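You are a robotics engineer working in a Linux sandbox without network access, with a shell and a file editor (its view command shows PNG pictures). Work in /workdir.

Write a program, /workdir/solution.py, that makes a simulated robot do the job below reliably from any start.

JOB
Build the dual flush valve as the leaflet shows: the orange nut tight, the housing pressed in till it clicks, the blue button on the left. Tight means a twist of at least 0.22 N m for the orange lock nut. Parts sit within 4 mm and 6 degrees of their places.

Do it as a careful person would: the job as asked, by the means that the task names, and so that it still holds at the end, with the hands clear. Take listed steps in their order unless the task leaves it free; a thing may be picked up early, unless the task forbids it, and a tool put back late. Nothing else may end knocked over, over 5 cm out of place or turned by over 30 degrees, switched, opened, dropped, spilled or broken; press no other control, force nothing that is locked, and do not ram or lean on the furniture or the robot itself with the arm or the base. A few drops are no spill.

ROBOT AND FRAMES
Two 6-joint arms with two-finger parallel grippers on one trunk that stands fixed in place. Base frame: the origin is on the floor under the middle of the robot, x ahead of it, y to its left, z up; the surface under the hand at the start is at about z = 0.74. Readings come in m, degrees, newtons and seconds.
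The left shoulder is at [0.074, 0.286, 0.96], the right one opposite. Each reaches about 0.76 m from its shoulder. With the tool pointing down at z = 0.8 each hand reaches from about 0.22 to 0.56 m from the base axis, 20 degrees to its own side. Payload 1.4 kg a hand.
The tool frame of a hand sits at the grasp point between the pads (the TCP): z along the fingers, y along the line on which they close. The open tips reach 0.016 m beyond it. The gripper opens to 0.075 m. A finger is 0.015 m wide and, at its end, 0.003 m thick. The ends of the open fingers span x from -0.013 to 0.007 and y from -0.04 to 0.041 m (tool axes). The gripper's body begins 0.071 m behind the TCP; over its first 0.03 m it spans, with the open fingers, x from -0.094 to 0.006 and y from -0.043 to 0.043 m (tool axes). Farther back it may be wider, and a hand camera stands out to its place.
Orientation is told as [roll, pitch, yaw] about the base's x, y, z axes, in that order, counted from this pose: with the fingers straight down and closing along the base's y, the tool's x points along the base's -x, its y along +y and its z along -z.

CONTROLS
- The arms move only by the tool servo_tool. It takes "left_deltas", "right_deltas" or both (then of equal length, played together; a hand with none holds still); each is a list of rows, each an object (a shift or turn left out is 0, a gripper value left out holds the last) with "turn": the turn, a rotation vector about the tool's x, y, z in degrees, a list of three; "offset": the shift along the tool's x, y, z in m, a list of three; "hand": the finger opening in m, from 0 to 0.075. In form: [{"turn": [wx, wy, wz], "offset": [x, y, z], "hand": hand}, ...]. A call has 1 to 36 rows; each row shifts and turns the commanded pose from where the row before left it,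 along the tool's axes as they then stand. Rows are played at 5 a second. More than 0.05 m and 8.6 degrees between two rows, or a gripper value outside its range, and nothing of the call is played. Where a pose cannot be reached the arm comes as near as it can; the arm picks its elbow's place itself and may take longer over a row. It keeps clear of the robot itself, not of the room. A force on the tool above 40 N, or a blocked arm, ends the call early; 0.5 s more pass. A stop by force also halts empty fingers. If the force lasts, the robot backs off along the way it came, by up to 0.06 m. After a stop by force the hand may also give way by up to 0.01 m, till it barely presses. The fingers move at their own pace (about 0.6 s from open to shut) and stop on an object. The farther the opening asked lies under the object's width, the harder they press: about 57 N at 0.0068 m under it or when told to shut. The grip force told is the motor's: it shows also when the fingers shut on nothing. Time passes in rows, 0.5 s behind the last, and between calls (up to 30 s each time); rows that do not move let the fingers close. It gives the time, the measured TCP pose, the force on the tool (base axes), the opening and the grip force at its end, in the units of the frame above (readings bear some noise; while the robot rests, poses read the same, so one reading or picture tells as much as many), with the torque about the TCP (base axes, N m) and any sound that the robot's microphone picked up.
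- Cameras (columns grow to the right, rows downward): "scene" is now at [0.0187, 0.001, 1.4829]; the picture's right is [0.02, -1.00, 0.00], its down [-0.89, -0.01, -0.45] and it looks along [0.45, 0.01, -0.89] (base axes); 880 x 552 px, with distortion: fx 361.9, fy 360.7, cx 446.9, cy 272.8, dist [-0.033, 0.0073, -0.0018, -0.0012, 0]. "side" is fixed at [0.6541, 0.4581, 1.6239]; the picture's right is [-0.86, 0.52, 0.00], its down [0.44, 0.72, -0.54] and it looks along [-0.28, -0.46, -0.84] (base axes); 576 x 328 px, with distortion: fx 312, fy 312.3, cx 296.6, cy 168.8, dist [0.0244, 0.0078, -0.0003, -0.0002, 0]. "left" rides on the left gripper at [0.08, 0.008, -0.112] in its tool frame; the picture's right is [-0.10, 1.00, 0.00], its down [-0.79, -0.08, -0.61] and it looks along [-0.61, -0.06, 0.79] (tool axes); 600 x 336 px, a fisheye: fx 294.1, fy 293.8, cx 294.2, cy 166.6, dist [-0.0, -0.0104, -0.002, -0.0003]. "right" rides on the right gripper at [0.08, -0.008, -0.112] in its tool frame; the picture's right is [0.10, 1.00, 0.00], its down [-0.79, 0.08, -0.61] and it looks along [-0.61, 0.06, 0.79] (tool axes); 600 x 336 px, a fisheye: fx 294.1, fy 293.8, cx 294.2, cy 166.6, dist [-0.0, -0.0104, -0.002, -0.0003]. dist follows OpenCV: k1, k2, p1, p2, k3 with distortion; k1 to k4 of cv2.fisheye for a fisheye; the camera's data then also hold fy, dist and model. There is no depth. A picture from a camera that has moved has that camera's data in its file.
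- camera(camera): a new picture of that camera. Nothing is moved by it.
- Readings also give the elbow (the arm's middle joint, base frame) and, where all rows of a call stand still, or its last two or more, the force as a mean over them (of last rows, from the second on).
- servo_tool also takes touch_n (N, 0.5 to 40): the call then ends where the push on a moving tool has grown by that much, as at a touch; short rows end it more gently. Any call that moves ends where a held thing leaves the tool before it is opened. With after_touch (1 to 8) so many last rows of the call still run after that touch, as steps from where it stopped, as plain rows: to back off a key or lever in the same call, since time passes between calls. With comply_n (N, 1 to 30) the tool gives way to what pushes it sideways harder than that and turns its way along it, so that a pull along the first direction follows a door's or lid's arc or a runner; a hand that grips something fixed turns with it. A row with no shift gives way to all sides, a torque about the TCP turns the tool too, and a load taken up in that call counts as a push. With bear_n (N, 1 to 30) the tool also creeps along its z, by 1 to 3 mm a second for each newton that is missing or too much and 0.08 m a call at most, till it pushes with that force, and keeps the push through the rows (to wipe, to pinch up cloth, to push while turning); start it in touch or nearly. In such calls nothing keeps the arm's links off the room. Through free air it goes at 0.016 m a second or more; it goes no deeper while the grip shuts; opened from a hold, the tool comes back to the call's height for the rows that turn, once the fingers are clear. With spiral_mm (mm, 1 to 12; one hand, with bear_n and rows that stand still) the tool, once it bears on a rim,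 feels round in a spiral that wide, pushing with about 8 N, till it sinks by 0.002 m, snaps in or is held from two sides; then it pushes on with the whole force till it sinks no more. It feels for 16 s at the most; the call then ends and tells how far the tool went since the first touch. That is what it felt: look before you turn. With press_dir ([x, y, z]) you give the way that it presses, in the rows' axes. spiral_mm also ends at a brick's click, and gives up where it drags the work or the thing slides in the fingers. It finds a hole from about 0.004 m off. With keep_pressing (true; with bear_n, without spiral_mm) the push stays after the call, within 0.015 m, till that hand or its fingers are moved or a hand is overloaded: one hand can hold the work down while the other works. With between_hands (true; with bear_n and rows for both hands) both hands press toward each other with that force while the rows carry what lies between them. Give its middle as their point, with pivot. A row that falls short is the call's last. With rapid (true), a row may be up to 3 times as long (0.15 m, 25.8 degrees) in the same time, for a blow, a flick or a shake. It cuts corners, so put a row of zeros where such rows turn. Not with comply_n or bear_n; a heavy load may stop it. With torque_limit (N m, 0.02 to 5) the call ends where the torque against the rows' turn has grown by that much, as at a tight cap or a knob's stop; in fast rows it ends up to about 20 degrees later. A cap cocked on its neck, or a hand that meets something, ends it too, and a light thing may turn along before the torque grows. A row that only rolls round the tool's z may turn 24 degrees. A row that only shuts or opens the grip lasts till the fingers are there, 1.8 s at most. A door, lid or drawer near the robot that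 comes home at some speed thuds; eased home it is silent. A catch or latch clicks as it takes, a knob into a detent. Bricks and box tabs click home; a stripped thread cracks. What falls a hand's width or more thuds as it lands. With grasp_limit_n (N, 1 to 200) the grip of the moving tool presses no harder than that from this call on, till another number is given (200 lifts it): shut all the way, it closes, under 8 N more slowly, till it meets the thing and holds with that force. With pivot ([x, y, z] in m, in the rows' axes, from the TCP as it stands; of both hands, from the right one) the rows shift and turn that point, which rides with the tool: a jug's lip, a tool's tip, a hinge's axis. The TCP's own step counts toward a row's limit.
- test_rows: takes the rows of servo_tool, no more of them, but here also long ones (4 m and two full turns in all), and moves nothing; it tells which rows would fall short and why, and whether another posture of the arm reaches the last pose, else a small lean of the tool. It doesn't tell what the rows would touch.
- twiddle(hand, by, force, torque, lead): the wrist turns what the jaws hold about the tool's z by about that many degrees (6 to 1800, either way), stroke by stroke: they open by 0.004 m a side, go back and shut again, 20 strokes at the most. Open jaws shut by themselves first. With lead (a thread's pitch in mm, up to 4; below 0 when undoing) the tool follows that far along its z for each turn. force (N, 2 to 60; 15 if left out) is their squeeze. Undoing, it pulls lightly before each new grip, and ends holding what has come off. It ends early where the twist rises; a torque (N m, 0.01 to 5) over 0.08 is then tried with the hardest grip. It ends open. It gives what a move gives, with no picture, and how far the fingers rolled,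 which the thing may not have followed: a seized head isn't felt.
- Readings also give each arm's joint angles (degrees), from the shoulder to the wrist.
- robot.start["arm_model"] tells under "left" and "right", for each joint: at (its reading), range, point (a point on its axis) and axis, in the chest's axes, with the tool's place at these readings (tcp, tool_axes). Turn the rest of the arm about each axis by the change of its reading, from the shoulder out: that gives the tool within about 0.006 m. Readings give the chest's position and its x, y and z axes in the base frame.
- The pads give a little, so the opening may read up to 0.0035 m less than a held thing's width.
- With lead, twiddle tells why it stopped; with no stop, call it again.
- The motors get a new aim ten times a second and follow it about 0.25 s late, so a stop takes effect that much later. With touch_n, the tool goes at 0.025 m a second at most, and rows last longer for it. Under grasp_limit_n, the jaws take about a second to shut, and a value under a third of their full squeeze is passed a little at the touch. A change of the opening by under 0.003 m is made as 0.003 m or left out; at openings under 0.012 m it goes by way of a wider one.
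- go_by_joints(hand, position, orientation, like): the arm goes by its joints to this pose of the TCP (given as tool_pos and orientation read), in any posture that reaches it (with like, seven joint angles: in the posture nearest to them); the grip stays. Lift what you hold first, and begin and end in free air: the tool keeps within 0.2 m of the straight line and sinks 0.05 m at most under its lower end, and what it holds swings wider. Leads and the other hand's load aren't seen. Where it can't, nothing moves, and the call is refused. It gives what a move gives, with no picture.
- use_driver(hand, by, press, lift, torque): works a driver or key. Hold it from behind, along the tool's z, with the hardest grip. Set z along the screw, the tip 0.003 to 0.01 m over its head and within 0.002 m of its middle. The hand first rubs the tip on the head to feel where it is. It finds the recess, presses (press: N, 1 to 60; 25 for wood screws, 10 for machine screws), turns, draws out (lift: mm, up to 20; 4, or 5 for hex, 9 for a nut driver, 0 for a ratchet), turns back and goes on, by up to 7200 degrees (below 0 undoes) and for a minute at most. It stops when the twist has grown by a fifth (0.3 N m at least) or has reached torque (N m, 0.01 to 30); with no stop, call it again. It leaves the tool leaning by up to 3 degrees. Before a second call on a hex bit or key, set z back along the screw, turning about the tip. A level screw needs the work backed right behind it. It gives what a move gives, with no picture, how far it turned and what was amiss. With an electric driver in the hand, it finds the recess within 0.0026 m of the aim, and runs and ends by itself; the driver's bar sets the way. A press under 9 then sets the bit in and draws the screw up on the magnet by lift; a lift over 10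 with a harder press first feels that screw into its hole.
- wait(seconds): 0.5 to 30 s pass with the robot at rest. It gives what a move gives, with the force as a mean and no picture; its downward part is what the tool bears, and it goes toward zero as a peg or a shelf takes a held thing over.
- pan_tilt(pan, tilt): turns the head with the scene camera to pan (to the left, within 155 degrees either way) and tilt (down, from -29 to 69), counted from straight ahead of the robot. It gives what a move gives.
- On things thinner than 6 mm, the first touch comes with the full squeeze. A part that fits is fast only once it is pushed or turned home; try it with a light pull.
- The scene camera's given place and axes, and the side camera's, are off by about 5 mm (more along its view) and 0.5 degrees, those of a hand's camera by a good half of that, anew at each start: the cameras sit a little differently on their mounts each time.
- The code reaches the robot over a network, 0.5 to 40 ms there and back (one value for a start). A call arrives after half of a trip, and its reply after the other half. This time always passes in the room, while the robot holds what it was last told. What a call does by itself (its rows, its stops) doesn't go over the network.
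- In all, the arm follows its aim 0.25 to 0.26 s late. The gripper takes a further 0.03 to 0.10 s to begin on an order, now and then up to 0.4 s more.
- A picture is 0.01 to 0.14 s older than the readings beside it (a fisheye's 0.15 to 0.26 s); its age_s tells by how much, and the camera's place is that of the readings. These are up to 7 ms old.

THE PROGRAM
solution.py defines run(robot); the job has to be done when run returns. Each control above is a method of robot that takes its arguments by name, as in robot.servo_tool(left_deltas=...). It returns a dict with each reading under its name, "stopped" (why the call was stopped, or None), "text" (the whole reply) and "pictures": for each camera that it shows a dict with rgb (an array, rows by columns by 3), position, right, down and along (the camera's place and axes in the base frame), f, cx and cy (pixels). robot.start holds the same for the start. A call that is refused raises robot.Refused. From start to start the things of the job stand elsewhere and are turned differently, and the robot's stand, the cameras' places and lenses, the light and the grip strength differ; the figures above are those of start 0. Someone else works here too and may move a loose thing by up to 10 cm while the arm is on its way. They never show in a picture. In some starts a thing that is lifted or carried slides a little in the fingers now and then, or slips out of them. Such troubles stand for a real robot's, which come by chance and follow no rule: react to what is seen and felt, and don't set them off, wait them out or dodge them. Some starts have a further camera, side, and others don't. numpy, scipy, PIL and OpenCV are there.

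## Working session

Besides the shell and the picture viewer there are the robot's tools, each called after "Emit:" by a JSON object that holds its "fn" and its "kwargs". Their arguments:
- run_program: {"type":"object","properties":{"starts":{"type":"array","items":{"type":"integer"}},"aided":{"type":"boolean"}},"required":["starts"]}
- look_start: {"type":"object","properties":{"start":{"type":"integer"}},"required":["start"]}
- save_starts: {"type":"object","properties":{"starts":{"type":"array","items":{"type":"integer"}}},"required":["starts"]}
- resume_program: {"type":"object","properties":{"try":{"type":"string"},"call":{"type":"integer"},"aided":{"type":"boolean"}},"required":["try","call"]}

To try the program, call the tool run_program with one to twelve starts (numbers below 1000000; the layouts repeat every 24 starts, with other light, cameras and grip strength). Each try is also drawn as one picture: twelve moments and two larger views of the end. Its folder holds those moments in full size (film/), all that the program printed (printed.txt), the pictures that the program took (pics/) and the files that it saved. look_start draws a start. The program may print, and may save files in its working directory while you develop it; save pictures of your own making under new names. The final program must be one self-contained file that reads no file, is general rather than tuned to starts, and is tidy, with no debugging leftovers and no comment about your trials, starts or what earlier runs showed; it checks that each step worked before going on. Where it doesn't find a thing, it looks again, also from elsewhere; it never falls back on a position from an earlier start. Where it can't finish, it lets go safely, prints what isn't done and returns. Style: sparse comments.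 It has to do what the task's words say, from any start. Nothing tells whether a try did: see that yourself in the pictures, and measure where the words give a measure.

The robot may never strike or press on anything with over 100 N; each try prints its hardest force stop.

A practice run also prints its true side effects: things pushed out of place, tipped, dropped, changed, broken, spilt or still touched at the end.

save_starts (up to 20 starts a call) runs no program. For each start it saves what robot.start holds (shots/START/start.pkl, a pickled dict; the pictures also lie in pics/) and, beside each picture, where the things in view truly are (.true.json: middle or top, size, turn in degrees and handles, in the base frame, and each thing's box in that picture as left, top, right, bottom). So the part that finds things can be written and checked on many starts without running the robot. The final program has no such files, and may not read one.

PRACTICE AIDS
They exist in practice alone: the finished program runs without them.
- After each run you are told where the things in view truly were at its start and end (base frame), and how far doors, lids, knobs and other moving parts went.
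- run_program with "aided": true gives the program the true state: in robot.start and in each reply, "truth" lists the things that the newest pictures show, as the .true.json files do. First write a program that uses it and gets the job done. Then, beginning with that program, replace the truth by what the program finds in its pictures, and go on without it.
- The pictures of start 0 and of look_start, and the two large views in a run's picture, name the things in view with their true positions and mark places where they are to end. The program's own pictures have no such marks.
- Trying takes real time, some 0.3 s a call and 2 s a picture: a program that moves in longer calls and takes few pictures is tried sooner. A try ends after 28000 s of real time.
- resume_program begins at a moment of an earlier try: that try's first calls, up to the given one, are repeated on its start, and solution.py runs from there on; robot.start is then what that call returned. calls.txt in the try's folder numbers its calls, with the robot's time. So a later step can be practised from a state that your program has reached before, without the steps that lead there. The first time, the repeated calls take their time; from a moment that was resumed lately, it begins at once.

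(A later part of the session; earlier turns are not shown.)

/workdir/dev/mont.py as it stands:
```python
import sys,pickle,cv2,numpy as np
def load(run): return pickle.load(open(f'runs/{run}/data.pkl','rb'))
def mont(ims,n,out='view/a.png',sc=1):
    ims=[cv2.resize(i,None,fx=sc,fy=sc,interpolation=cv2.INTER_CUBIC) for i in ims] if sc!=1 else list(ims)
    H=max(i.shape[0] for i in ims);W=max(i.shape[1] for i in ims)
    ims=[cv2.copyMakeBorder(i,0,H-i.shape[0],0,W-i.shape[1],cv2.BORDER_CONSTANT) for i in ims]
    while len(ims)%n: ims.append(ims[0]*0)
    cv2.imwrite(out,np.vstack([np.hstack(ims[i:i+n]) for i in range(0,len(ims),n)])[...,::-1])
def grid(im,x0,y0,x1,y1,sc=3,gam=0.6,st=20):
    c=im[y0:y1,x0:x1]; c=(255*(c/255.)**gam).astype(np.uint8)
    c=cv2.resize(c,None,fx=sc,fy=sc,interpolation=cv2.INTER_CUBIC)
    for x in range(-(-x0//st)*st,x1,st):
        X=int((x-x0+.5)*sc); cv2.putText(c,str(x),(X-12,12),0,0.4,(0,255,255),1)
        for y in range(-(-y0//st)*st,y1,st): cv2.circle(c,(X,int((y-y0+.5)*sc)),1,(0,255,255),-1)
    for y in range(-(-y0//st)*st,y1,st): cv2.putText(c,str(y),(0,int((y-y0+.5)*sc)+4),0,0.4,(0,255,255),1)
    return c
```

```bash
cd /workdir && cat src/b_vision.py; cat dev/debug.py dev/m5.py dev/build.py dev/lc.sh
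```

```text
# ---------------------------------------------------------------- edge models

BRIGHT = np.ones(3) / np.sqrt(3)
ANY = np.zeros(3)


def ticks(a, b):
    return np.linspace(a, b, int(np.clip((b - a) / 8 + 2, 2, 16)))


def outside(beyond):
    return np.linalg.norm(np.maximum(beyond, 0), axis=1) + np.minimum(beyond.max(1), 0)


class Shape:
    """Solids that hide things and edges to look for; given in mm, kept in m.

    An edge's hint is the change of colour met on crossing it outward. The skin is a set of points
    on the outside, the core one inside the material.
    """

    def __init__(self):
        self.tubes, self.hulls, self.walls, self.edges = [], [], [], []
        self.skin = self.core = np.zeros((0, 3))

    def circle(self, radius, z, at=(0, 0), hint=ANY):
        a = np.linspace(0, 2 * np.pi, int(np.clip(4 * radius, 20, 64)), endpoint=False)
        out = np.c_[np.cos(a), np.sin(a), 0 * a]
        self._add(out * radius + (*at, z), np.cross(UP, out), out, hint)
        return self

    def line(self, a, b, out=UP, hint=ANY, step=2.5):
        a, b = np.array(a, float), np.array(b, float)
        n = max(2, int(np.linalg.norm(b - a) / step))
        self._add(a + (b - a) * ((np.arange(n) + 0.5) / n)[:, None], unit(b - a), np.array(out, float), hint)
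        return self

    def rect(self, half_x, half_y, z, at=(0, 0), hint=ANY, step=2.5, trim=1.0):
        for s in (-1, 1):
            x, y = at[0] + s * half_x, at[1] + s * half_y
            self.line((x, at[1] - half_y + trim, z), (x, at[1] + half_y - trim, z), (s, 0, 0), hint, step)
            self.line((at[0] - half_x + trim, y, z), (at[0] + half_x - trim, y, z), (0, s, 0), hint, step)
        return self

    def wall(self, radius, z0, z1, at=(0, 0), hint=ANY):
        n = int(np.clip((z1 - z0) / 1.5, 2, 30))
        z = z0 + (z1 - z0) * (np.arange(n) + 0.5) / n
        self.walls.append((np.array(at) * MM, radius * MM, z * MM, hint))
        return self

    def tube(self, outer, z0, z1, bore=0.0, at=(0, 0)):
        self.tubes.append(np.array([*at, bore, outer, z0, z1]) * MM)
        self._cover([(*at, z) + outer * heading(a) for z in ticks(z0, z1) for a in np.arange(16) * np.pi / 8])
        return self

    def block(self, half_x, half_y, z0, z1, at=(0, 0)):
        """A box with all its edges."""
        for x in (-half_x, half_x):
            for y in (-half_y, half_y):
                self.line((at[0] + x, at[1] + y, z0 + 1), (at[0] + x, at[1] + y, z1 - 1), (x, y, 0))
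        return self.rect(half_x, half_y, z0, at).rect(half_x, half_y, z1, at).box(half_x, half_y, z0, z1, at)

    def box(self, half_x, half_y, z0, z1, at=(0, 0)):
        self._cover([(at[0] + x, at[1] + y, z)
                     for x in ticks(-half_x, half_x) for y in ticks(-half_y, half_y) for z in (z0, z1)])
        return self.hull([(1, 0, 0, at[0] + half_x), (-1, 0, 0, half_x - at[0]), (0, 1, 0, at[1] + half_y),
                          (0, -1, 0, half_y - at[1]), (0, 0, 1, z1), (0, 0, -1, -z0)])

    def hull(self, planes):
        """A solid in which a x + b y + c z <= d for each plane (a, b, c, d)."""
        planes = np.array(planes, float)
        self.hulls.append(planes / np.linalg.norm(planes[:, :3], axis=1, keepdims=True) * (1, 1, 1, MM))
        return self

    def filled(self, xs, ys, zs):
        self.core = np.vstack([self.core, np.array(list(product(xs, ys, zs))) * MM])
        return self

    def filled_ring(self, radius, *zs):
        for a in np.arange(12) * np.pi / 6:
            self.filled([radius * np.cos(a)], [radius * np.sin(a)], zs)
        return self

    def _cover(self, points):
        self.skin = np.vstack([self.skin, np.array(points) * MM])
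        self.middle = (self.skin.min(0) + self.skin.max(0)) / 2
        self.radius = np.linalg.norm(self.skin - self.middle, axis=1).max()

    def _add(self, points, along, out, hint):
        self.edges.append(np.hstack([points * MM] + [np.broadcast_to(v, points.shape) for v in (along, out, hint)]))

    def outline(self, eye):
        """Rows of point, tangent, outward direction and hint, as seen from eye."""
        rows = list(self.edges)
        for at, radius, z, hint in self.walls:
            to_eye = eye[:2] - at
            turn = np.arccos(min(1.0, radius / max(np.linalg.norm(to_eye), 1e-9)))
            for s in (-1, 1):
                out = heading(np.arctan2(to_eye[1], to_eye[0]) + s * turn)
                row = np.tile(np.r_[at + radius * out[:2], 0, UP, out, hint], (len(z), 1))
                row[:, 2] = z
                rows.append(row)
        return np.vstack(rows)

    def hides(self, eye, points, grow):
        """Which points lie behind this shape's solids, these grown by so much."""
        ray = points - eye
        ray = np.where(np.abs(ray) < 1e-9, 1e-9, ray)
        hidden = np.zeros(len(points), bool)
        for planes in self.hulls:
            rate = ray @ planes[:, :3].T + 1e-12
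            t = (planes[:, 3] + grow - planes[:, :3] @ eye) / rate
            hidden |= np.where(rate < 0, t, 0).max(1, initial=0) < np.where(rate > 0, t, 1).min(1, initial=1)
        for x, y, bore, outer, z0, z1 in self.tubes:
            a, b = (z0 - grow - eye[2]) / ray[:, 2], (z1 + grow - eye[2]) / ray[:, 2]
            t0, t1 = np.maximum(np.minimum(a, b), 0), np.minimum(np.maximum(a, b), 1)
            start, flat = eye[:2] - (x, y), ray[:, :2]
            nearest = np.clip(-(flat @ start) / (flat ** 2).sum(1), t0, np.maximum(t0, t1))
            r = [np.linalg.norm(start + flat * t[:, None], axis=1) for t in (nearest, t0, t1)]
            hidden |= (t0 < t1) & (r[0] < outer + grow) & (np.maximum(r[1], r[2]) > bore - grow)
        return hidden

    def distance(self, points):
        """About how far each point lies outside the solids."""
        nearest = np.full(len(points), np.inf)
        for planes in self.hulls:
            beyond = points @ planes[:, :3].T - planes[:, 3]
            nearest = np.minimum(nearest, outside(beyond))
        for x, y, bore, outer, z0, z1 in self.tubes:
            r, z = np.hypot(points[:, 0] - x, points[:, 1] - y), points[:, 2]
            nearest = np.minimum(nearest, outside(np.c_[r - outer, (bore or -1) - r, z0 - z, z - z1]))
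        return nearest


class Picture:
    def __init__(self, data):
        self.data = data
        self.rgb = cv2.GaussianBlur(np.asarray(data["rgb"], np.float32), (0, 0), 0.5)
        self.focal = np.array([data["f"], data.get("fy", data["f"])])
        self.centre = np.array([data["cx"], data["cy"]])
        self.dist = np.array(data.get("dist", np.zeros(5)), float)
        self.fisheye = data.get("model") == "fisheye"
        u, _, vt = np.linalg.svd(np.array([data["right"], data["down"], data["along"]], float).T)
        self.told = pose(data["position"], u @ vt)
        self.arm = self.width = self.mount = self.camera = self.clear = self.edges = self.tints = None
        self.free = np.zeros(self.rgb.shape[:2], np.uint8)
        self.free[3:-3, 3:-3] = 1
        if self.fisheye:
            v, u = np.indices(self.free.shape)
            self.free[np.hypot(u - self.centre[0], v - self.centre[1]) > 0.99 * data["f"]] = 0

    def project(self, points):
        k = self.dist
        r = np.maximum(np.hypot(points[..., 0], points[..., 1]), 1e-9)
        if self.fisheye:
            a = np.arctan2(r, points[..., 2])
            b = np.minimum(a * a, 2.5)
            flat = points[..., :2] * (a * (1 + b * (k[0] + b * (k[1] + b * (k[2] + b * k[3])))) / r)[..., None]
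        else:
            x, y = (points[..., i] / np.maximum(points[..., 2], 1e-3) for i in (0, 1))
            b = np.minimum(x * x + y * y, 3.0)
            g = 1 + b * (k[0] + b * (k[1] + b * k[4]))
            flat = np.stack([x * g + 2 * k[2] * x * y + k[3] * (b + 2 * x * x),
                             y * g + 2 * k[3] * x * y + k[2] * (b + 2 * y * y)], -1)
        return flat * self.focal + self.centre

    def rays(self, pixels):
        pixels = np.asarray(pixels, float).reshape(-1, 1, 2)
        k = np.array([[self.focal[0], 0, self.centre[0]], [0, self.focal[1], self.centre[1]], [0, 0, 1]])
        flat = (cv2.fisheye if self.fisheye else cv2).undistortPoints(pixels, k, self.dist).reshape(-1, 2)
        return unit(np.c_[flat, np.ones(len(flat))])

    def shows(self, pixels, mask=None):
        mask = self.free if mask is None else mask
        u = np.clip(np.rint(pixels[..., 0]), 0, mask.shape[1] - 1).astype(int)
        v = np.clip(np.rint(pixels[..., 1]), 0, mask.shape[0] - 1).astype(int)
        return mask[v, u] > 0

    def colours(self, pixels):
        flat = pixels.reshape(-1, 2).astype(np.float32)
        grid = np.resize(flat, (len(flat) // 256 + 1, 256, 2))
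        values = cv2.remap(self.rgb, grid[..., 0], grid[..., 1], cv2.INTER_CUBIC, borderMode=cv2.BORDER_REPLICATE)
        return values.reshape(-1, 3)[:len(flat)].reshape(*pixels.shape[:-1], 3)


class Term:
    """A shape in a picture; place(x) is its pose in the camera's frame for the unknowns x."""

    def __init__(self, picture, shape, place, screens=(), mask=None, weight=1.0, thing=None):
        self.picture, self.shape, self.place = picture, shape, place
        self.screens, self.mask, self.weight, self.thing = screens, mask, weight, thing

    def sample(self, x):
        t = self.place(x)
        eye = inv(t)[:3, 3]
        rows = self.shape.outline(eye)
        points = apply(t, rows[:, :3])
        pixels = self.picture.project(points)
        keep = self.picture.shows(pixels, self.mask) & (points[:, 2] > 0.01)
        keep &= ~self.shape.hides(eye, rows[:, :3], -0.25 * MM)
        for shape, place, grow in self.screens:
            back = inv(place(x))
            keep[keep] = ~shape.hides(back[:3, 3], apply(back, points[keep]), grow)
        rows, pixels = rows[keep], pixels[keep]
        along, out = (self.picture.project(apply(t, rows[:, :3] + 1e-4 * rows[:, i:i + 3])) - pixels for i in (3, 6))
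        normal = unit(along)[:, ::-1] * (1, -1)
        normal *= np.where((normal * out).sum(1) < 0, -1, 1)[:, None]
        self.points, self.hints, self.pixels, self.normal = rows[:, :3], rows[:, 9:], pixels, normal
        return len(rows)

    def slopes(self, x, basis):
        """How far each sample moves along its normal for each column of basis, in pixels."""
        moved = np.array([apply(self.place(x + 0.01 * b), self.points) for b in basis.T])
        return ((self.picture.project(moved) - self.pixels) * self.normal).sum(2).T / 0.01

    def peaks(self, reach):
        """For each half pixel along the normals: where the best edge near it lies, and its strength."""
        s = np.arange(-2 * reach - 2, 2 * reach + 3) / 2
        line = self.pixels[:, None] + self.normal[:, None] * s[:, None]
        along = (self.normal[:, ::-1] * (1, -1))[:, None]
        colour = sum(self.picture.colours(line + along * k) for k in (-1.2, 0, 1.2)) / 3
        slope = colour[:, 2:] - colour[:, :-2]
        size = np.where(self.hints.any(1)[:, None], np.einsum("nsc,nc->ns", slope, self.hints),
                        np.linalg.norm(slope, axis=2))
        before, here, after = size[:, :-2], size[:, 1:-1], size[:, 2:]
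        floor = 3.0 + 0.03 * colour[:, 2:-2].mean(2)
        peak = (here >= before) & (here > after) & (here > floor) & self.picture.shows(line[:, 2:-2], self.mask)
        spot = s[2:-2] + 0.25 * np.clip((before - after) / np.minimum(before - 2 * here + after, -1e-6), -1, 1)
        strength = np.where(peak, (here - floor) / (np.maximum(here, floor) + floor), 0)
        return spot, strength


def nearest_edges(spot, strength, width):
    """Tables over the half pixels: the edge that draws most there, and how strongly."""
    grid = (np.arange(spot.shape[1]) - spot.shape[1] // 2) / 2
    order = np.argsort(-strength, axis=1)[:, :10]
    spot, strength = np.take_along_axis(spot, order, 1), np.take_along_axis(strength, order, 1)
    draw = strength[:, None] / (1 + ((spot[:, None] - grid[:, None]) / width) ** 2)
    best = draw.argmax(2)
    return np.take_along_axis(spot, best, 1), np.take_along_axis(strength, best, 1)


class Fit:
    """Finds the unknowns that lay the terms' edges on those of their pictures.

    The prior has mean 0 and the covariance spread @ spread.T; a vector means its diagonal.
    """

    NOISE = 1.2

    def __init__(self, terms, spread, tries=150, start=None):
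        self.terms = terms
        self.basis = np.diag(spread)[:, np.asarray(spread) > 0] if np.ndim(spread) == 1 else spread
        self.z = np.zeros(self.basis.shape[1]) if start is None else np.linalg.lstsq(self.basis, start, None)[0]
        self.info = np.eye(len(self.z))
        self.support = self.score = 0.0
        self.counts, self.supports = [0] * len(terms), [0.0] * len(terms)
        if tries:
            self._round(None, (4.0, 2.0, 1.0), tries)
        for reach, widths in ((5, (1.5, 1.0)), (3, (0.8,)), (3, (0.7,))):
            self._round(reach, widths, 1)
        self.x = self.basis @ self.z
        self.cov = self.basis @ np.linalg.inv(self.info) @ self.basis.T

    def count(self, thing):
        return sum(n for term, n in zip(self.terms, self.counts) if term.thing is thing)

    def backing(self, thing):
        """How well the pictures show this thing's edges where they were laid, from 0 to 1."""
        total = sum(n * s for term, n, s in zip(self.terms, self.counts, self.supports) if term.thing is thing)
        return total / max(self.count(thing), 1)

    def _round(self, reach, widths, tries):
        x = self.basis @ self.z
        self.counts = [term.sample(x) for term in self.terms]
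        live = [term for term, n in zip(self.terms, self.counts) if n]
        if not live:
            return
        slopes = np.vstack([term.slopes(x, self.basis) for term in live])
        weight = np.concatenate([np.full(len(term.pixels), term.weight) for term in live]) / self.NOISE ** 2
        if reach is None:
            reach = int(np.clip(2.5 * np.percentile(np.linalg.norm(slopes, axis=1), 85) + 3, 4, 45))
        spot, strength = (np.vstack(part) for part in zip(*(term.peaks(reach) for term in live)))
        steps = np.random.default_rng(0).normal(size=(tries, len(self.z))) * np.linspace(0, 1.3, tries)[:, None]
        rows = np.arange(len(slopes))
        for width in widths:
            where, power = nearest_edges(spot, strength, width)
            for turn in range(6):
                shift = steps @ slopes.T
                index = np.clip(np.rint(2 * shift).astype(int) + 2 * reach, 0, 4 * reach)
                miss = where[rows, index] - shift
                near = 1 / (1 + (miss / width) ** 2)
                draw = power[rows, index] * near
                if turn == 5:
                    break
                w = draw * near * weight
                info = (slopes.T * w[:, None]) @ slopes + np.eye(len(self.z))
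                pull = (w * miss) @ slopes - steps - self.z
                steps = steps + np.linalg.solve(info, pull[..., None])[..., 0]
            gain = draw @ weight * max(width, 1.0) ** 2 - ((steps + self.z) ** 2).sum(1)
            order = np.argsort(-gain)
            steps = steps[order[:max(1, len(steps) // 2)]]
        best = order[0]
        self.z, self.info, self.score = self.z + steps[0], info[best], gain[best]
        self.support = draw[best].mean()
        self.miss, self.draw = miss[best], draw[best]
        self.supports = [d.mean() if len(d) else 0.0 for d in np.split(draw[best], np.cumsum(self.counts)[:-1])]


import pickle as _pk, time as _time, traceback as _tb, os as _os, base64 as _b64
np.set_printoptions(precision=2,suppress=True,linewidth=220)
_LOG=[]; _REC=[]; _S={'n':0,'job':None,'truth':{},'depth':0,'clock':0}
_TN={'red valve seal':'red seal','green valve float':'green float','blue valve float':'blue float','float cage':'cage','orange lock nut':'orange nut','valve bridge':'bridge','blue push button':'blue button','green push button':'green button','bridge leg':'leg','flush valve outlet':'outlet'}
def log(*a):
    with open('log.txt','a') as f: f.write('%4d %4.0fs '%(_S['n'],_S['clock'])+' '.join(str(x) for x in a)+'\n')
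def _mm(v): return np.asarray(v)/np.array([MM]*3+[DEG]*3)[:len(v)]
class _Proxy:
    def __init__(s,r): s._r=r; s.start=r.start; s.Refused=r.Refused
    def __getattr__(s,k):
        f=getattr(s._r,k)
        def g(**kw):
            r=f(**kw); _S['n']+=1;
            if k=='go_by_joints': log('RESET',kw['hand'])
            _S['clock']=r.get('clock',_S['clock']); t=r.get('text','')
            extra=[l for l in t.split('\n') if l and not l.startswith(('clock','left_','right_','chest','head pan','left joints allow','right joints allow'))]
            if k!='camera' and (r.get('stopped') or extra): log('REPLY',r.get('stopped'),' / '.join(extra)[:400])
            if k=='camera' and r.get('truth'): _S['truth']=r['truth']
            return r
        return g
def _wrap(cls,name,after=None,before=None):
    f=getattr(cls,name)
    def g(self,*a,**k):
        if before: before(self,*a,**k)
        r=f(self,*a,**k)
        if after: after(self,r,*a,**k)
        return r
    setattr(cls,name,g)
def _rel(p):
    t=inv(_S['job'].scene.outlet.pose)@p.pose
    return np.r_[t[:3,3]/MM,t[:2,2]/DEG,yaw_of(t)/DEG].round(1)
def _true(p):
    T=_S['truth']; o=[t for t in T if 'outlet' in t['name']]
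    c=[t for t in T if _TN.get(t['name'],t['name']) in p.name]
    if not o or not c: return ''
    e=apply(inv(_S['job'].scene.outlet.pose)@p.pose,p.shape.middle)/MM
    v=[((np.array(t['centre'])-(*o[0]['centre'][:2],BOARD_Z))/MM,t) for t in c]; v,t=min(v,key=lambda x:np.linalg.norm(x[0]-e))
    return 'true mid %s tilt %s yaw %s err %s'%(v.round(0),t['tilt'],t['yaw'],(e-v).round(1))
def _overlay(fit):
    ims=[]
    for pic in dict.fromkeys(t.picture for t in fit.terms):
        ts=[t for t in fit.terms if t.picture is pic]; sc=3
        im=cv2.resize((255*(np.asarray(pic.data['rgb'])/255.)**.7).astype(np.uint8),None,fx=sc,fy=sc,interpolation=cv2.INTER_CUBIC)
        for k,t in enumerate(ts):
            if t.sample(fit.x):
                for u,v in t.pixels[::2]: cv2.circle(im,(int(((u+.5)*sc-.5)*16),int(((v+.5)*sc-.5)*16)),10,[(0,255,255),(255,0,255),(255,255,0),(0,255,0)][k%4],-1,cv2.LINE_AA,4)
        t=ts[min(2,len(ts)-1)]; u,v=pic.project(apply(t.place(fit.x),t.shape.middle)); w,h=240,200
        u=int(np.clip(u-w/2,0,600-w))*sc; v=int(np.clip(v-h/2,0,336-h))*sc
        ims.append(im[v:v+h*sc,u:u+w*sc][::-1,::-1])
    cv2.imwrite('o%04d.jpg'%_S['n'],np.hstack(ims)[...,::-1])
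def _fit(self,fit,pictures,free=None,**k):
    free=free or {}
    log('  fit',''.join(p.arm.hand[0] for p in pictures),' '.join('%s %d/%.2f'%(getattr(t,'name',n)[:9],fit.count(t),fit.backing(t)) for t,n in zip([self.board,self.outlet,*free],'BO'+'x'*12)),'z %.1f'%np.linalg.norm(fit.z[:18]),'zp %.1f'%np.linalg.norm(fit.z[18:]))
    if free: _overlay(fit)
def _acc(self,r,fit):
    for t in fit.poses:
        if isinstance(t,Part): log('      ',t.name,_rel(t),_true(t))
    _REC.append(('fit',_S['n'],[(t.picture.data if _KEEP else None,t.picture.arm.hand,t.picture.arm.q.copy(),t.picture.width) for t in fit.terms if t.thing is self.board],_state(_S['job'])))
_KEEP=False
_wrap(Scene,'fit',_fit); _wrap(Scene,'accept',_acc)
_wrap(Scene,'fit_mount',lambda s,r,a,p:log('mount',a.hand,r,_mm(gap(a.mount,a.told_mount))))
def _cmd(a,r,*x,**k):
    _REC.append(('cmd',_S['n'],a.hand,a.aim.copy(),a.q.copy(),a.force,a.torque,a.width))
_wrap(Arm,'command',_cmd)
_wrap(Arm,'glide',lambda a,r,goal,frame,*x,**k:log('  glide',a.hand,'miss',_mm(gap(a.pose@frame,goal)).round(1),_rel(a.held) if a.held else '','F',a.force,'push',x[1] if len(x)>1 else k.get('push','')))
_wrap(Arm,'settle',lambda a,r,goal,frame,w,*x,**k:log('  settle',_S['n']-_S['n0'],'%.1f'%a.miss(goal,frame,w),_mm(gap(a.pose@frame,goal)).round(1)),lambda *a,**k:_S.update(n0=_S['n']))
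_wrap(Arm,'set_fingers',lambda a,r,o,*x,**k:log('  fingers',a.hand,round(o/MM,1),'->',round(a.width/MM,1),r[a.hand+'_grasp_force']))
def _ident(j,r,p):
    for p in j.parts: log('   ',p.name,_rel(p) if p.parent else None)
_wrap(Eyes,'identify',_ident)
_search=search
def search(part,pictures,known,rests,*a,**k):
    t=_time.time(); r=_search(part,pictures,known,rests,*a,**k); log('  search',part.name,len(rests),'%.2f'%r[0],None if r[1] is None else (r[1][:3,3]/MM).round(0),'%.0fs'%(_time.time()-t)); return r
def _show(x):
    if isinstance(x,Part): return x.name
    if isinstance(x,Arm): return x.hand
    if isinstance(x,float): return '%.4f'%x
    if isinstance(x,np.ndarray) and x.shape==(4,4): return '[%s az %.0f t %.0f]'%(x[:3,3].round(3),np.arctan2(-x[0,1],x[1,1])/DEG,np.arctan2(-x[2,0],-x[2,2])/DEG)
    return ''
for _n,_f in list(vars(Job).items()):
    if callable(_f) and _n not in('watch','__init__'): _wrap(Job,_n,None,lambda j,*a,_n=_n,**k:log(_n.upper(),*map(_show,a)))
_wrap(Job,'plunge',lambda j,r,p,*a:log('  plunged',_rel(p),'F',p.parent.force))
_wrap(Job,'align',lambda j,r,p,s,*a:log('  aligned',_mm(gap(p.pose,j.scene.mouth(p)@s)).round(1)))
def _state(j):
    sc=j.scene; all_=sc.anchors
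    return dict(state=sc.state.copy(),cov=sc.cov.copy(),arms=[dict(mount=a.mount,told_mount=a.told_mount,aim=a.aim,ordered=a.ordered,opening=a.opening,q_seen=a.q_seen,q=a.q,width=a.width,lags=a.lags.copy(),bias=a.bias) for a in sc.arms],
        parts=[(all_.index(p.parent) if p.parent else None,None if p.local is None else p.local.copy()) for p in sc.parts],n=_S['n'],extra={k:v for k,v in vars(j).items() if isinstance(v,(bool,int,float,str))})
def _restore(j,d):
    sc=j.scene; sc.state[:]=d['state']; sc.cov=d['cov']; j.lost=set(); _S['n']=d['n']; vars(j).update(d.get('extra',{}))
    for a,x in zip(sc.arms,d['arms']): vars(a).update(x)
    for p,(i,l) in zip(sc.parts,d['parts']):
        p.parent,p.local=(None if i is None else sc.anchors[i]),l
        if i in(0,1): sc.arms[i].held=p
def _check(j,*a,**k): _pk.dump(_state(j),open('ck%04d.pkl'%_S['n'],'wb')); log('CHECKPOINT')
for _n in('install','insert','release'): _wrap(Job,_n,None,_check)
_init=Eyes.__init__
def _init2(self,robot): _init(self,robot); _S['job']=self
Eyes.__init__=_init2
_Tinit=Trouble.__init__
Trouble.__init__=lambda s,*a:(log('TROUBLE',*a),_Tinit(s,*a))[1]
_run=run; _CK=None; _main=None
def run(robot):
    robot=_Proxy(robot); t=_time.time()
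    try:
        if _CK:
            robot.start={**robot.start,'pictures':{h:robot.camera(camera=h)['pictures'][h] for h in HANDS}}
            job=Job(robot); _restore(job,_pk.loads(_b64.b64decode(_CK))); _S['n']+=2; _main(job)
        elif _main: _main(Job(robot))
        else: _run(robot)
    except Exception:
        log(_tb.format_exc()); print(_tb.format_exc()[-400:])
    log('END real %.0fs'%(_time.time()-t)); _pk.dump(_REC,open('rec.pkl','wb'))
_drive=Job.drive
Job.drive=lambda j,p,s,floor,h:_drive(j,p,s,floor-(6*MM if floor<p.seat[2,3]+p.drop+MM and 'button'!=p.name[-6:] else 0),h)
def _set(p,seat,*gates):
    p.seat[2,3]=seat; p.gates=np.array(gates); p.entry=gates[0]
def _main(job):
    if not _CK: job.calibrate()
    P=job.parts
    for part in P[6:]:
        if part.parent is job.scene.outlet: continue
        if part is P[8]: z=(P[6].level+P[7].level)/2; _set(part,z+125.3*MM,z+136*MM)
        if part is P[9]: z=P[8].level; _set(part,z+3*MM,z+11*MM)
        if part in P[10:]: z=P[9].level; _set(part,z-16*MM,z+10*MM,z-2*MM)
        job.install(part)
        if _S['n']>520: break
import sys,glob,base64
parts=[open(f).read().rstrip('\n') for f in sorted(glob.glob('/workdir/src/[a-z]_*.py'))]
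for f in sys.argv[1:]:
    parts.append('_CK=%r'%base64.b64encode(open(f,'rb').read()).decode() if f.endswith('.pkl') else open(f).read().rstrip('\n'))
open('/workdir/solution.py','w').write('\n\n\n'.join(parts)+'\n')
#!/bin/bash
# compact log: lc.sh run from to
W=${W:-125} /workdir/dev/lg.sh $1 $2 $3 | grep -v "fit \|OBSERVE\|PRESENT\|INSERT\|ALIGN\|PLUNGE\|DRIVE\|INSTALL" | cut -d' ' -f2,4- | sed 's/glide \(left\|right\) miss/g/' | awk '!/^[0-9]* g /||/push [0-9]/' | sed 's/ g \[[^]]*\]/ g/; s/true mid/T/'
```

```bash
cd /workdir && ls runs/ && cat dev/lg.sh && grep -n "INSTALL\|TROUBLE\|END" runs/020_start1/log.txt | cut -c1-150; bash dev/lc.sh 020_start1 130 260 | head -120
```

```text
003_start0
004_start9
005_start1
005_start9
006_start9
007_start9
008_start9
009_start0
009_start13
009_start17
009_start2
009_start20
009_start5
009_start7
010_start9
011_start9
012_start9
013_start9
014_start9
015_start9
016_start9
017_start9
018_start9
019_start9
020_start1
020_start12
020_start4
020_start9
#!/bin/bash
# lg.sh run [from] [to]
awk -v a=${2:-0} -v b=${3:-99999} '($1+0>=a && $1+0<=b) || $1+0==0' /workdir/runs/$1*/log.txt | grep -v "^  File\|^    \|CHECKP\|^$" | sed 's/  */ /g; s/\[ /[/g; s/\. /  /g; s/-0 /0 /g; s/  */ /g' | cut -c1-${W:-150}
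8:  10   20s INSTALL left leg
114: 161  278s INSTALL right leg
165: 203  344s INSTALL bridge
424: 656  908s TROUBLE the bridge is not in the fingers
455: 656  908s END real 1261s
134 settle 10 3.6 [-0.7 -0.7 2.1 0.9 -1.3 3.3]
136 left leg [1 45.5 42.2 -1.2 -0.9 33.2] T [0 46 109.] tilt 0 yaw -56.0 err [-0.4 -1.6 1.2]
146 settle 10 5.9 [-2.2 -1.7 0.3 0.7 -1 3 ]
146 aligned [-0.9 -0.4 5.3 0.7 -1 3 ]
148 plunged [0 45.3 31.5 -0.6 -0.4 32.8] F [-5.9 -5.8 -0.3]
149 g [0.5 45 25.2 -0.4 -0.2 30 ] F [-5.6 -7.4 -0.3] push 0
150 g [-0.1 45.3 20.8 -0.1 -0.2 29.9] F [0.8 -0.7 2.7] push 0
151 g [0.1 45.1 20.4 -0.1 -0.2 29.8] F [-1.4 -0.9 4.7] push 0
152 g [0.2 44.5 20.1 -0.1 -0.1 29.9] F [1.9 1.6 8.2] push 3
153 g [0.1 44.6 19.8 -0.1 -0.1 29.9] F [-3.7 -3.3 8.5] push 6
154 g [0 44.2 19.5 -0.2 0 29.9] F [-3.5 -3.8 10.8] push 9
157 left leg [0.6 46 20.9 -0.3 -0.6 29.9] T [1 46 87.] tilt 1 yaw -60.0 err [-0.7 -0.7 1.9]
157 RELEASE left leg
158 fingers right 20.0 -> 20.2 0.0
161 left leg [0.5 45.9 21.7 -1.2 -1.4 29.9] T [0 45 87.] tilt 0 yaw -60.0 err [-0.9 -0.7 2.6]
161 PICK right leg right [[0.49 -0.27 0.84] az 0 t 10] 0.0120
164 right leg [62.7 -300.3 0 0 0 0 ] T [65 -300 68.] tilt 0 yaw -90.0 err [-2.3 -0.3 0 ]
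166 right leg [64.5 -299.6 0 0 0 0 ] T [65 -300 68.] tilt 0 yaw -90.0 err [-0.5 0.4 0 ]
168 right leg [64.6 -299.9 0 0 0 0 ] T [65 -300 68.] tilt 0 yaw -90.0 err [-0.4 0.1 0 ]
169 settle 1 0.6 [-0.1 0.8 -0.6 0.4 0.1 0.1]
170 fingers right 0.0 -> 11.0 21.6
172 right leg [65.9 -300.6 109.5 -0.8 0.3 -0.4] T [65 -300 176.] tilt 0 yaw -90.0 err [0 -0.2 1.5]
174 THREAD right leg [[0 0 -0.] az 45 t 180] 0.0348 0.0200
176 right leg [-1.6 -46.7 74.3 0 -0.3 44.9] T [-1 -46 141.] tilt 1 yaw -45.0 err [-0.6 -1.1 1.3]
179 right leg [2.8 -43.2 53.6 -0.1 -0.2 45.1] T [3 -43 121.] tilt 1 yaw -45.0 err [-0.2 -0.5 0.6]
181 settle 1 0.4 [0 -0.2 -0.5 -0.2 0 0.8]
183 right leg [2 -44.2 38.3 0.6 0.8 45.7] T [2 -44 107.] tilt 1 yaw -44.0 err [0.7 0.8 -0.7]
187 settle 4 0.8 [0.4 0.5 1.3 -0.6 0.2 -1.3]
189 right leg [2.2 -43.9 40.8 0.1 0.6 43.7] T [2 -43 109.] tilt 1 yaw -46.0 err [0.3 -0.2 -0.2]
189 aligned [2.2 1.1 6 -0.6 0.1 -1.3]
191 plunged [-0.3 -45.5 27.9 0.9 1.4 43.8] F [2 1.4 2.8]
192 g [0.6 -45.9 18.9 0 0.1 44.9] F [9.6 7.1 1.4] push 0
193 g [0.4 -45.8 18.6 -0.1 0 44.9] F [8.8 7.1 3 ] push 0
194 g [-0.1 -45.7 18.1 -0.1 0.1 45 ] F [-0.9 -0.7 7.7] push 3
195 g [-0.4 -45.5 17.9 -0.1 0.1 45.1] F [-0.5 -0.7 11 ] push 6
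196 g [0.1 -46.4 17.5 -0.1 0.1 45.1] F [1.5 1.2 14.2] push 9
199 right leg [2.1 -42.9 19.6 -1.2 -1.3 45.3] T [0 -45 87.] tilt 0 yaw -44.0 err [0.7 0.5 0.6]
199 RELEASE right leg
200 fingers right 20.0 -> 20.0 0.1
203 right leg [2 -42.9 18.5 -1.1 -1.5 45.3] T [0 -45 87.] tilt 0 yaw -44.0 err [0.7 0.4 -0.6]
203 PICK bridge left [[0.29 -0.1 0.77] az -68 t 10] 0.0320
208 bridge [-136.8 -136.4 0.3 0 0 23.1] T [-133 -133 5.] tilt 0 yaw -68.0 err [-3.8 -3.4 0.8]
210 bridge [-140.2 -134.9 1 0 0 23 ] T [-133 -133 5.] tilt 0 yaw -68.0 err [-7.2 -1.9 1.5]
212 bridge [-141.5 -134.5 1.2 0 0 22.8] T [-133 -133 5.] tilt 0 yaw -68.0 err [-8.5 -1.5 1.7]
217 settle 5 1.0 [0.1 -0.3 -1 -0.1 0.2 0.3]
218 fingers left 0.0 -> 31.4 15.0
220 bridge [-146.5 -127.3 104.1 0.8 -0.9 22.9] T [-140 -126 108.] tilt 2 yaw -68.0 err [-6.4 -1.4 1.6]
222 THREAD bridge [[0 0 -0.] az 0 t -180] 0.1561 0.1454
224 bridge [1.5 -4.4 198 0.4 -0.3 1.6] T [9 -13 203.] tilt 0 yaw -90.0 err [-7.5 8.6 0.5]
224 left leg [0.5 46 21.7 -1 -1 29.9] T [0 45 87.] tilt 0 yaw -60.0 err [-0.7 -0.2 2.7]
224 right leg [1.9 -42.9 18.2 -1.5 -1.4 45.3] T [0 -45 87.] tilt 0 yaw -44.0 err [0.1 0.4 -0.8]
227 bridge [-2.1 -1.1 169.3 1.5 -0.4 0.1] T [6 -11 173.] tilt 0 yaw -92.0 err [-7.9 9.9 1.8]
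227 left leg [0.5 46 21.7 -1.3 -1 29.9] T [0 45 87.] tilt 0 yaw -60.0 err [-1 -0.2 2.6]
227 right leg [1.9 -43 18.1 -1.9 -1.4 45.3] T [0 -45 87.] tilt 0 yaw -44.0 err [-0.3 0.4 -1 ]
232 settle 4 0.7 [-0.2 -0.1 1.1 0.1 -0.3 -0.1]
234 bridge [-0.6 -7.2 163 -1.7 1 -0.4] T [7 -11 166.] tilt 2 yaw -92.0 err [-7.8 3.8 2.5]
234 left leg [0.5 46.1 21.7 -0.8 -0.8 29.9] T [0 45 87.] tilt 0 yaw -60.0 err [-0.4 0.2 2.7]
234 right leg [2 -43.1 18.1 -1.7 -1.3 45.3] T [0 -45 87.] tilt 0 yaw -44.0 err [-0.1 0.3 -0.9]
244 settle 10 1.3 [0.1 -0.1 -2.1 0.7 -1.6 0.4]
246 bridge [-1.2 -2.8 159.9 -0.7 -0.6 -0.1] T [6 -6 164.] tilt 2 yaw -91.0 err [-7.3 3.2 1.4]
246 left leg [0.6 46.1 21.5 -0.7 -0.8 29.9] T [0 45 87.] tilt 0 yaw -60.0 err [-0.3 0.2 2.5]
246 right leg [2 -43.2 18.1 -1.8 -1.3 45.3] T [0 -45 87.] tilt 0 yaw -44.0 err [-0.1 0.2 -0.9]
256 settle 10 1.9 [0.3 -0.7 0 0.5 -0.8 0.5]
258 bridge [-1.6 -3.1 160.5 -0.9 -0.4 -0.2] T [6 -6 164.] tilt 2 yaw -91.0 err [-7.7 2.8 2 ]
258 left leg [0.8 46.3 21.5 0.1 -0.1 29.9] T [0 45 87.] tilt 0 yaw -60.0 err [0.9 1.1 2.5]
258 right leg [2.1 -43.3 18.1 -1.7 -1.2 45.3] T [0 -45 87.] tilt 0 yaw -44.0 err [0 0.2 -0.9]
the is not in the fingers
131 right leg [1.4 -44.2 41.4 -0.4 -0.1 29.9] T [2 -44 108.] tilt 1 yaw -60.0 err [-1 -0.3 1.4]
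132 settle 1 0.9 [0.4 -0.1 1.4 0 -0.3 -0.2]
134 right leg [1.3 -44.2 41.7 -0.5 -0.1 29.8] T [2 -44 109.] tilt 1 yaw -60.0 err [-1.2 -0.3 0.7]
137 settle 3 0.5 [-0.2 0.1 0 0.1 -0.5 -6.5]
139 right leg [0.4 -42.6 39.4 -0.6 -0.4 23.6] T [0 -42 107.] tilt 1 yaw -66.0 err [-0.2 -1 0.3]
141 settle 2 0.9 [0 -0.5 -0.5 0.1 -0.8 -4.2]
143 right leg [1.5 -44.4 39.6 -0.7 0 25.7] T [1 -44 107.] tilt 1 yaw -64.0 err [-0.3 -0.5 0.6]
143 aligned [1.5 0.6 4.8 0.1 -0.7 -4.3]
145 plunged [-0.9 -46 27.8 0.2 0.8 26 ] F [-0.8 -0.7 0.8]
146 g [-0.7 -45.5 19.1 0.1 0.2 30.2] F [5 3.8 -1.3] push 0
147 g [-0.3 -44.9 18.8 -0.1 0 30.2] F [11 7 3.4] push 0
148 g [-1.6 -45.1 17.1 0 0 29.9] F [-10.3 -7.5 2.5] push 3
149 g [-0.6 -46.1 17 0 0 29.9] F [-0.6 -1.2 6.9] push 3
150 g [-1 -45.4 16.6 0 0.1 30 ] F [-5 -4.4 7 ] push 6
151 g [-1 -45.7 16.1 0.1 0.1 30 ] F [1.9 1.3 13.3] push 9
154 right leg [0.6 -45.3 18.6 -0.3 0 30 ] T [1 -45 87.] tilt 0 yaw -59.0 err [-0.8 -0.3 -0.4]
154 RELEASE right leg
155 fingers right 20.0 -> 20.0 0.0
158 right leg [0.3 -45.3 18.2 -0.1 -0.1 30 ] T [0 -45 87.] tilt 0 yaw -59.0 err [0.2 -0.4 -0.8]
158 PICK bridge right [[0.44 -0.27 0.77] az 73 t 30] 0.0320
161 bridge [-17.3 -291.5 0.1 0 0 162 ] T [-17 -291 5.] tilt 0 yaw -108.0 err [-0.3 -0.5 0.6]
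163 bridge [-17.3 -292 0.5 0 0 162.4] T [-17 -291 5.] tilt 0 yaw -108.0 err [-0.3 -1 1 ]
165 bridge [-17.3 -292.7 0.6 0 0 162.3] T [-17 -291 5.] tilt 0 yaw -108.0 err [-0.3 -1.7 1.1]
166 settle 1 0.5 [0.6 -0.3 -0.4 -0.7 -0.2 -0.1]
167 fingers right 0.0 -> 31.2 15.1
169 bridge [-17.9 -293 112.4 -0.3 -0.3 162.7] T [-17 -291 117.] tilt 1 yaw -107.0 err [-0.9 -2.1 0.9]
171 THREAD bridge [[0 0 0.] az 180 t -180] 0.1532 0.1425
173 bridge [1.6 -0.8 190.9 1.4 0.6 178.8] T [1 0 196.] tilt 0 yaw -91.0 err [0.8 -0.8 0.4]
173 left leg [0.2 45 16.1 0.1 0.3 30 ] T [0 45 87.] tilt 0 yaw -60.0 err [0.3 0.3 -2.9]
173 right leg [0.4 -45.1 18.1 0.3 0.2 30 ] T [0 -45 87.] tilt 0 yaw -59.0 err [0.7 0 -0.9]
176 bridge [1.3 -1 165.8 0.8 0.5 -179.7] T [1 -1 171.] tilt 1 yaw -90.0 err [0.3 0.1 0.3]
176 left leg [0.2 45 16.1 0.2 0.3 30 ] T [0 45 87.] tilt 0 yaw -60.0 err [0.5 0.4 -2.9]
176 right leg [0.5 -45.1 17.8 0.1 0 30 ] T [0 -45 87.] tilt 0 yaw -59.0 err [0.6 -0.1 -1.2]
179 settle 2 0.9 [-0.2 0.1 1.4 0.1 0.4 -0.3]
181 bridge [1.6 0.4 159.9 0.2 -0.3 179.6] T [1 0 165.] tilt 1 yaw -90.0 err [0.6 0.3 0.4]
181 left leg [0.2 45.2 16.1 0.2 0.4 30 ] T [0 45 87.] tilt 0 yaw -60.0 err [0.4 0.6 -2.9]
181 right leg [0.5 -45.1 17.7 0.1 0.1 30 ] T [0 -45 87.] tilt 0 yaw -59.0 err [0.6 0 -1.3]
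188 settle 7 1.0 [-0.1 -0.3 1.6 0.1 -0.1 0 ]
190 bridge [1.1 0.3 160 0.2 -0.4 -179.8] T [1 0 165.] tilt 2 yaw -90.0 err [0.1 0.3 0.5]
190 left leg [0.2 45.2 16 0.2 0.3 30 ] T [0 45 87.] tilt 0 yaw -60.0 err [0.5 0.7 -3 ]
190 right leg [0.5 -45.1 17.8 0.1 0.2 30 ] T [0 -45 87.] tilt 0 yaw -59.0 err [0.7 0.1 -1.2]
200 settle 10 2.0 [0.1 -0.7 1.6 -0.7 -1 0.3]
202 bridge [1.7 -0.3 160.3 -0.8 0.7 -179.6] T [1 0 165.] tilt 3 yaw -90.0 err [0.6 -0.2 0.8]
202 left leg [0.2 45.3 16 0.2 0.3 30 ] T [0 45 87.] tilt 0 yaw -60.0 err [0.5 0.7 -3 ]
202 right leg [0.5 -45.1 17.6 0.1 0.1 30 ] T [0 -45 87.] tilt 0 yaw -59.0 err [0.5 0.1 -1.4]
207 settle 5 1.0 [-0.4 0 0.2 -0.8 -0.4 0.4]
209 bridge [1.5 0.3 159.4 -0.6 0.7 -179.7] T [1 0 165.] tilt 3 yaw -90.0 err [0.4 0.4 -0.1]
209 left leg [0.2 45.4 16 0.2 0.3 30 ] T [0 45 87.] tilt 0 yaw -60.0 err [0.5 0.7 -3 ]
209 right leg [0.5 -45.1 17.5 0.2 0 30 ] T [0 -45 87.] tilt 0 yaw -59.0 err [0.7 0 -1.5]
209 aligned [0.6 -0.3 6.2 -0.7 -0.6 0.2]
210 plunged [-0.2 0.8 148.5 0.5 1.3 -179.5] F [-5.9 -3.4 -0.4]
211 g [1.2 1.1 143.2 -0.4 -0.2 -179.9] F [8.6 5.6 2.6] push 0
212 g [3.8 4.2 140.8 -0.7 -1.2 -179.9] F [3.5 3.4 6.5] push 0
```

```bash
cd /workdir && sed -i 's#/workdir/runs/$1\*/log.txt#$(ls -d /workdir/runs/$1* | head -1)/log.txt#' dev/lg.sh && cat dev/ov.py && grep "^ *\(20[3-9]\|21[0-9]\|220\) .*fit" runs/020_start1/log.txt | cut -c1-150; grep "bridge" runs/020_start1/log.txt | head -3 | cut -c1-150; python dev/ov.py 020_start1 208 210 212 220
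```

```text
import sys,glob; sys.path+=['/workdir/dev']
from mont import *
run=glob.glob('/workdir/runs/'+sys.argv[1]+'*')[0]; ims=[]
for n in sys.argv[2:]:
    im=cv2.imread(f'{run}/o{int(n):04d}.jpg')[...,::-1]
    for k in range(im.shape[1]//720):
        c=im[:,720*k:720*k+720].copy(); cv2.putText(c,n,(5,20),0,.7,(255,255,0),2); ims.append(c)
mont(ims,2 if len(ims)<=4 else 3 if len(ims)in(5,6,9) else 4,'/workdir/view/a.png',1 if len(ims)<=4 else .8 if len(ims)in(5,6,9) else .65)
 203  344s   fit lr B 540/0.43 O 990/0.38 right leg 176/0.35 z 1.0 zp 1.0
 208  363s   fit l B 316/0.34 O 112/0.44 bridge 144/0.77 z 5.9 zp 1.4
 210  366s   fit l B 214/0.35 O 122/0.32 bridge 189/0.66 z 3.0 zp 1.7
 212  369s   fit l B 188/0.31 O 99/0.33 bridge 198/0.55 z 1.3 zp 0.5
 220  383s   fit l B 306/0.34 O 209/0.35 bridge 163/0.45 z 1.1 zp 0.6
  36   88s   search bridge 1 0.73 [-133. -133.    0.] 18s
  36   88s     bridge [-133.4 -133.1    0.     0.     0.    22. ]
 203  344s INSTALL bridge[ WARN:0@0.010] global loadsave.cpp:275 findDecoder imread_('/workdir/runs/020_start12/o0208.jpg'): can't open/read file: check file path/integrity
Traceback (most recent call last):
  File "/workdir/dev/ov.py", line 5, in <module>
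    im=cv2.imread(f'{run}/o{int(n):04d}.jpg')[...,::-1]
       ~~~~~~~~~~~~~~~~~~~~~~~~~~~~~~~~~~~~~~^^^^^^^^^^
TypeError: 'NoneType' object is not subscriptable
```

View /workdir/view/a.png

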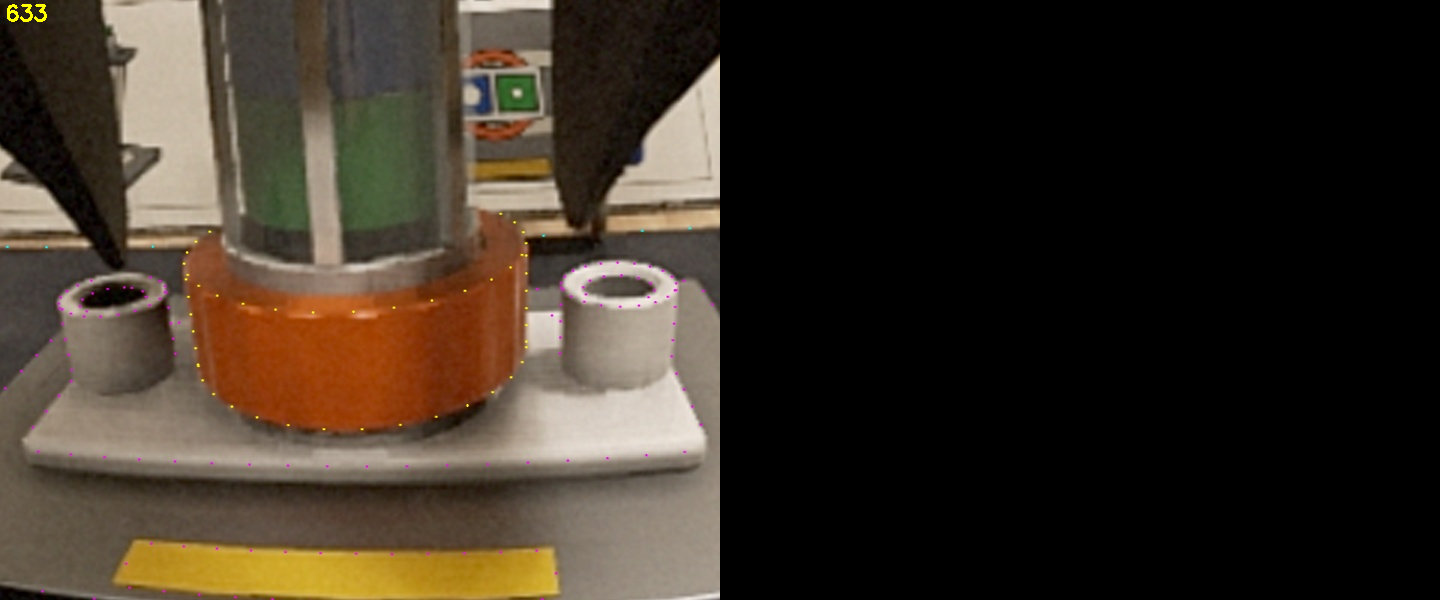

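```bash
cd /workdir && sed -i "s#run=glob.glob('/workdir/runs/'+sys.argv\[1\]+'\*')\[0\]#run=sorted(glob.glob('/workdir/runs/'+sys.argv[1]+'*'))[0]#" dev/ov.py && python dev/ov.py 020_start1 208 210 212 220
```

```text
(no output)
```

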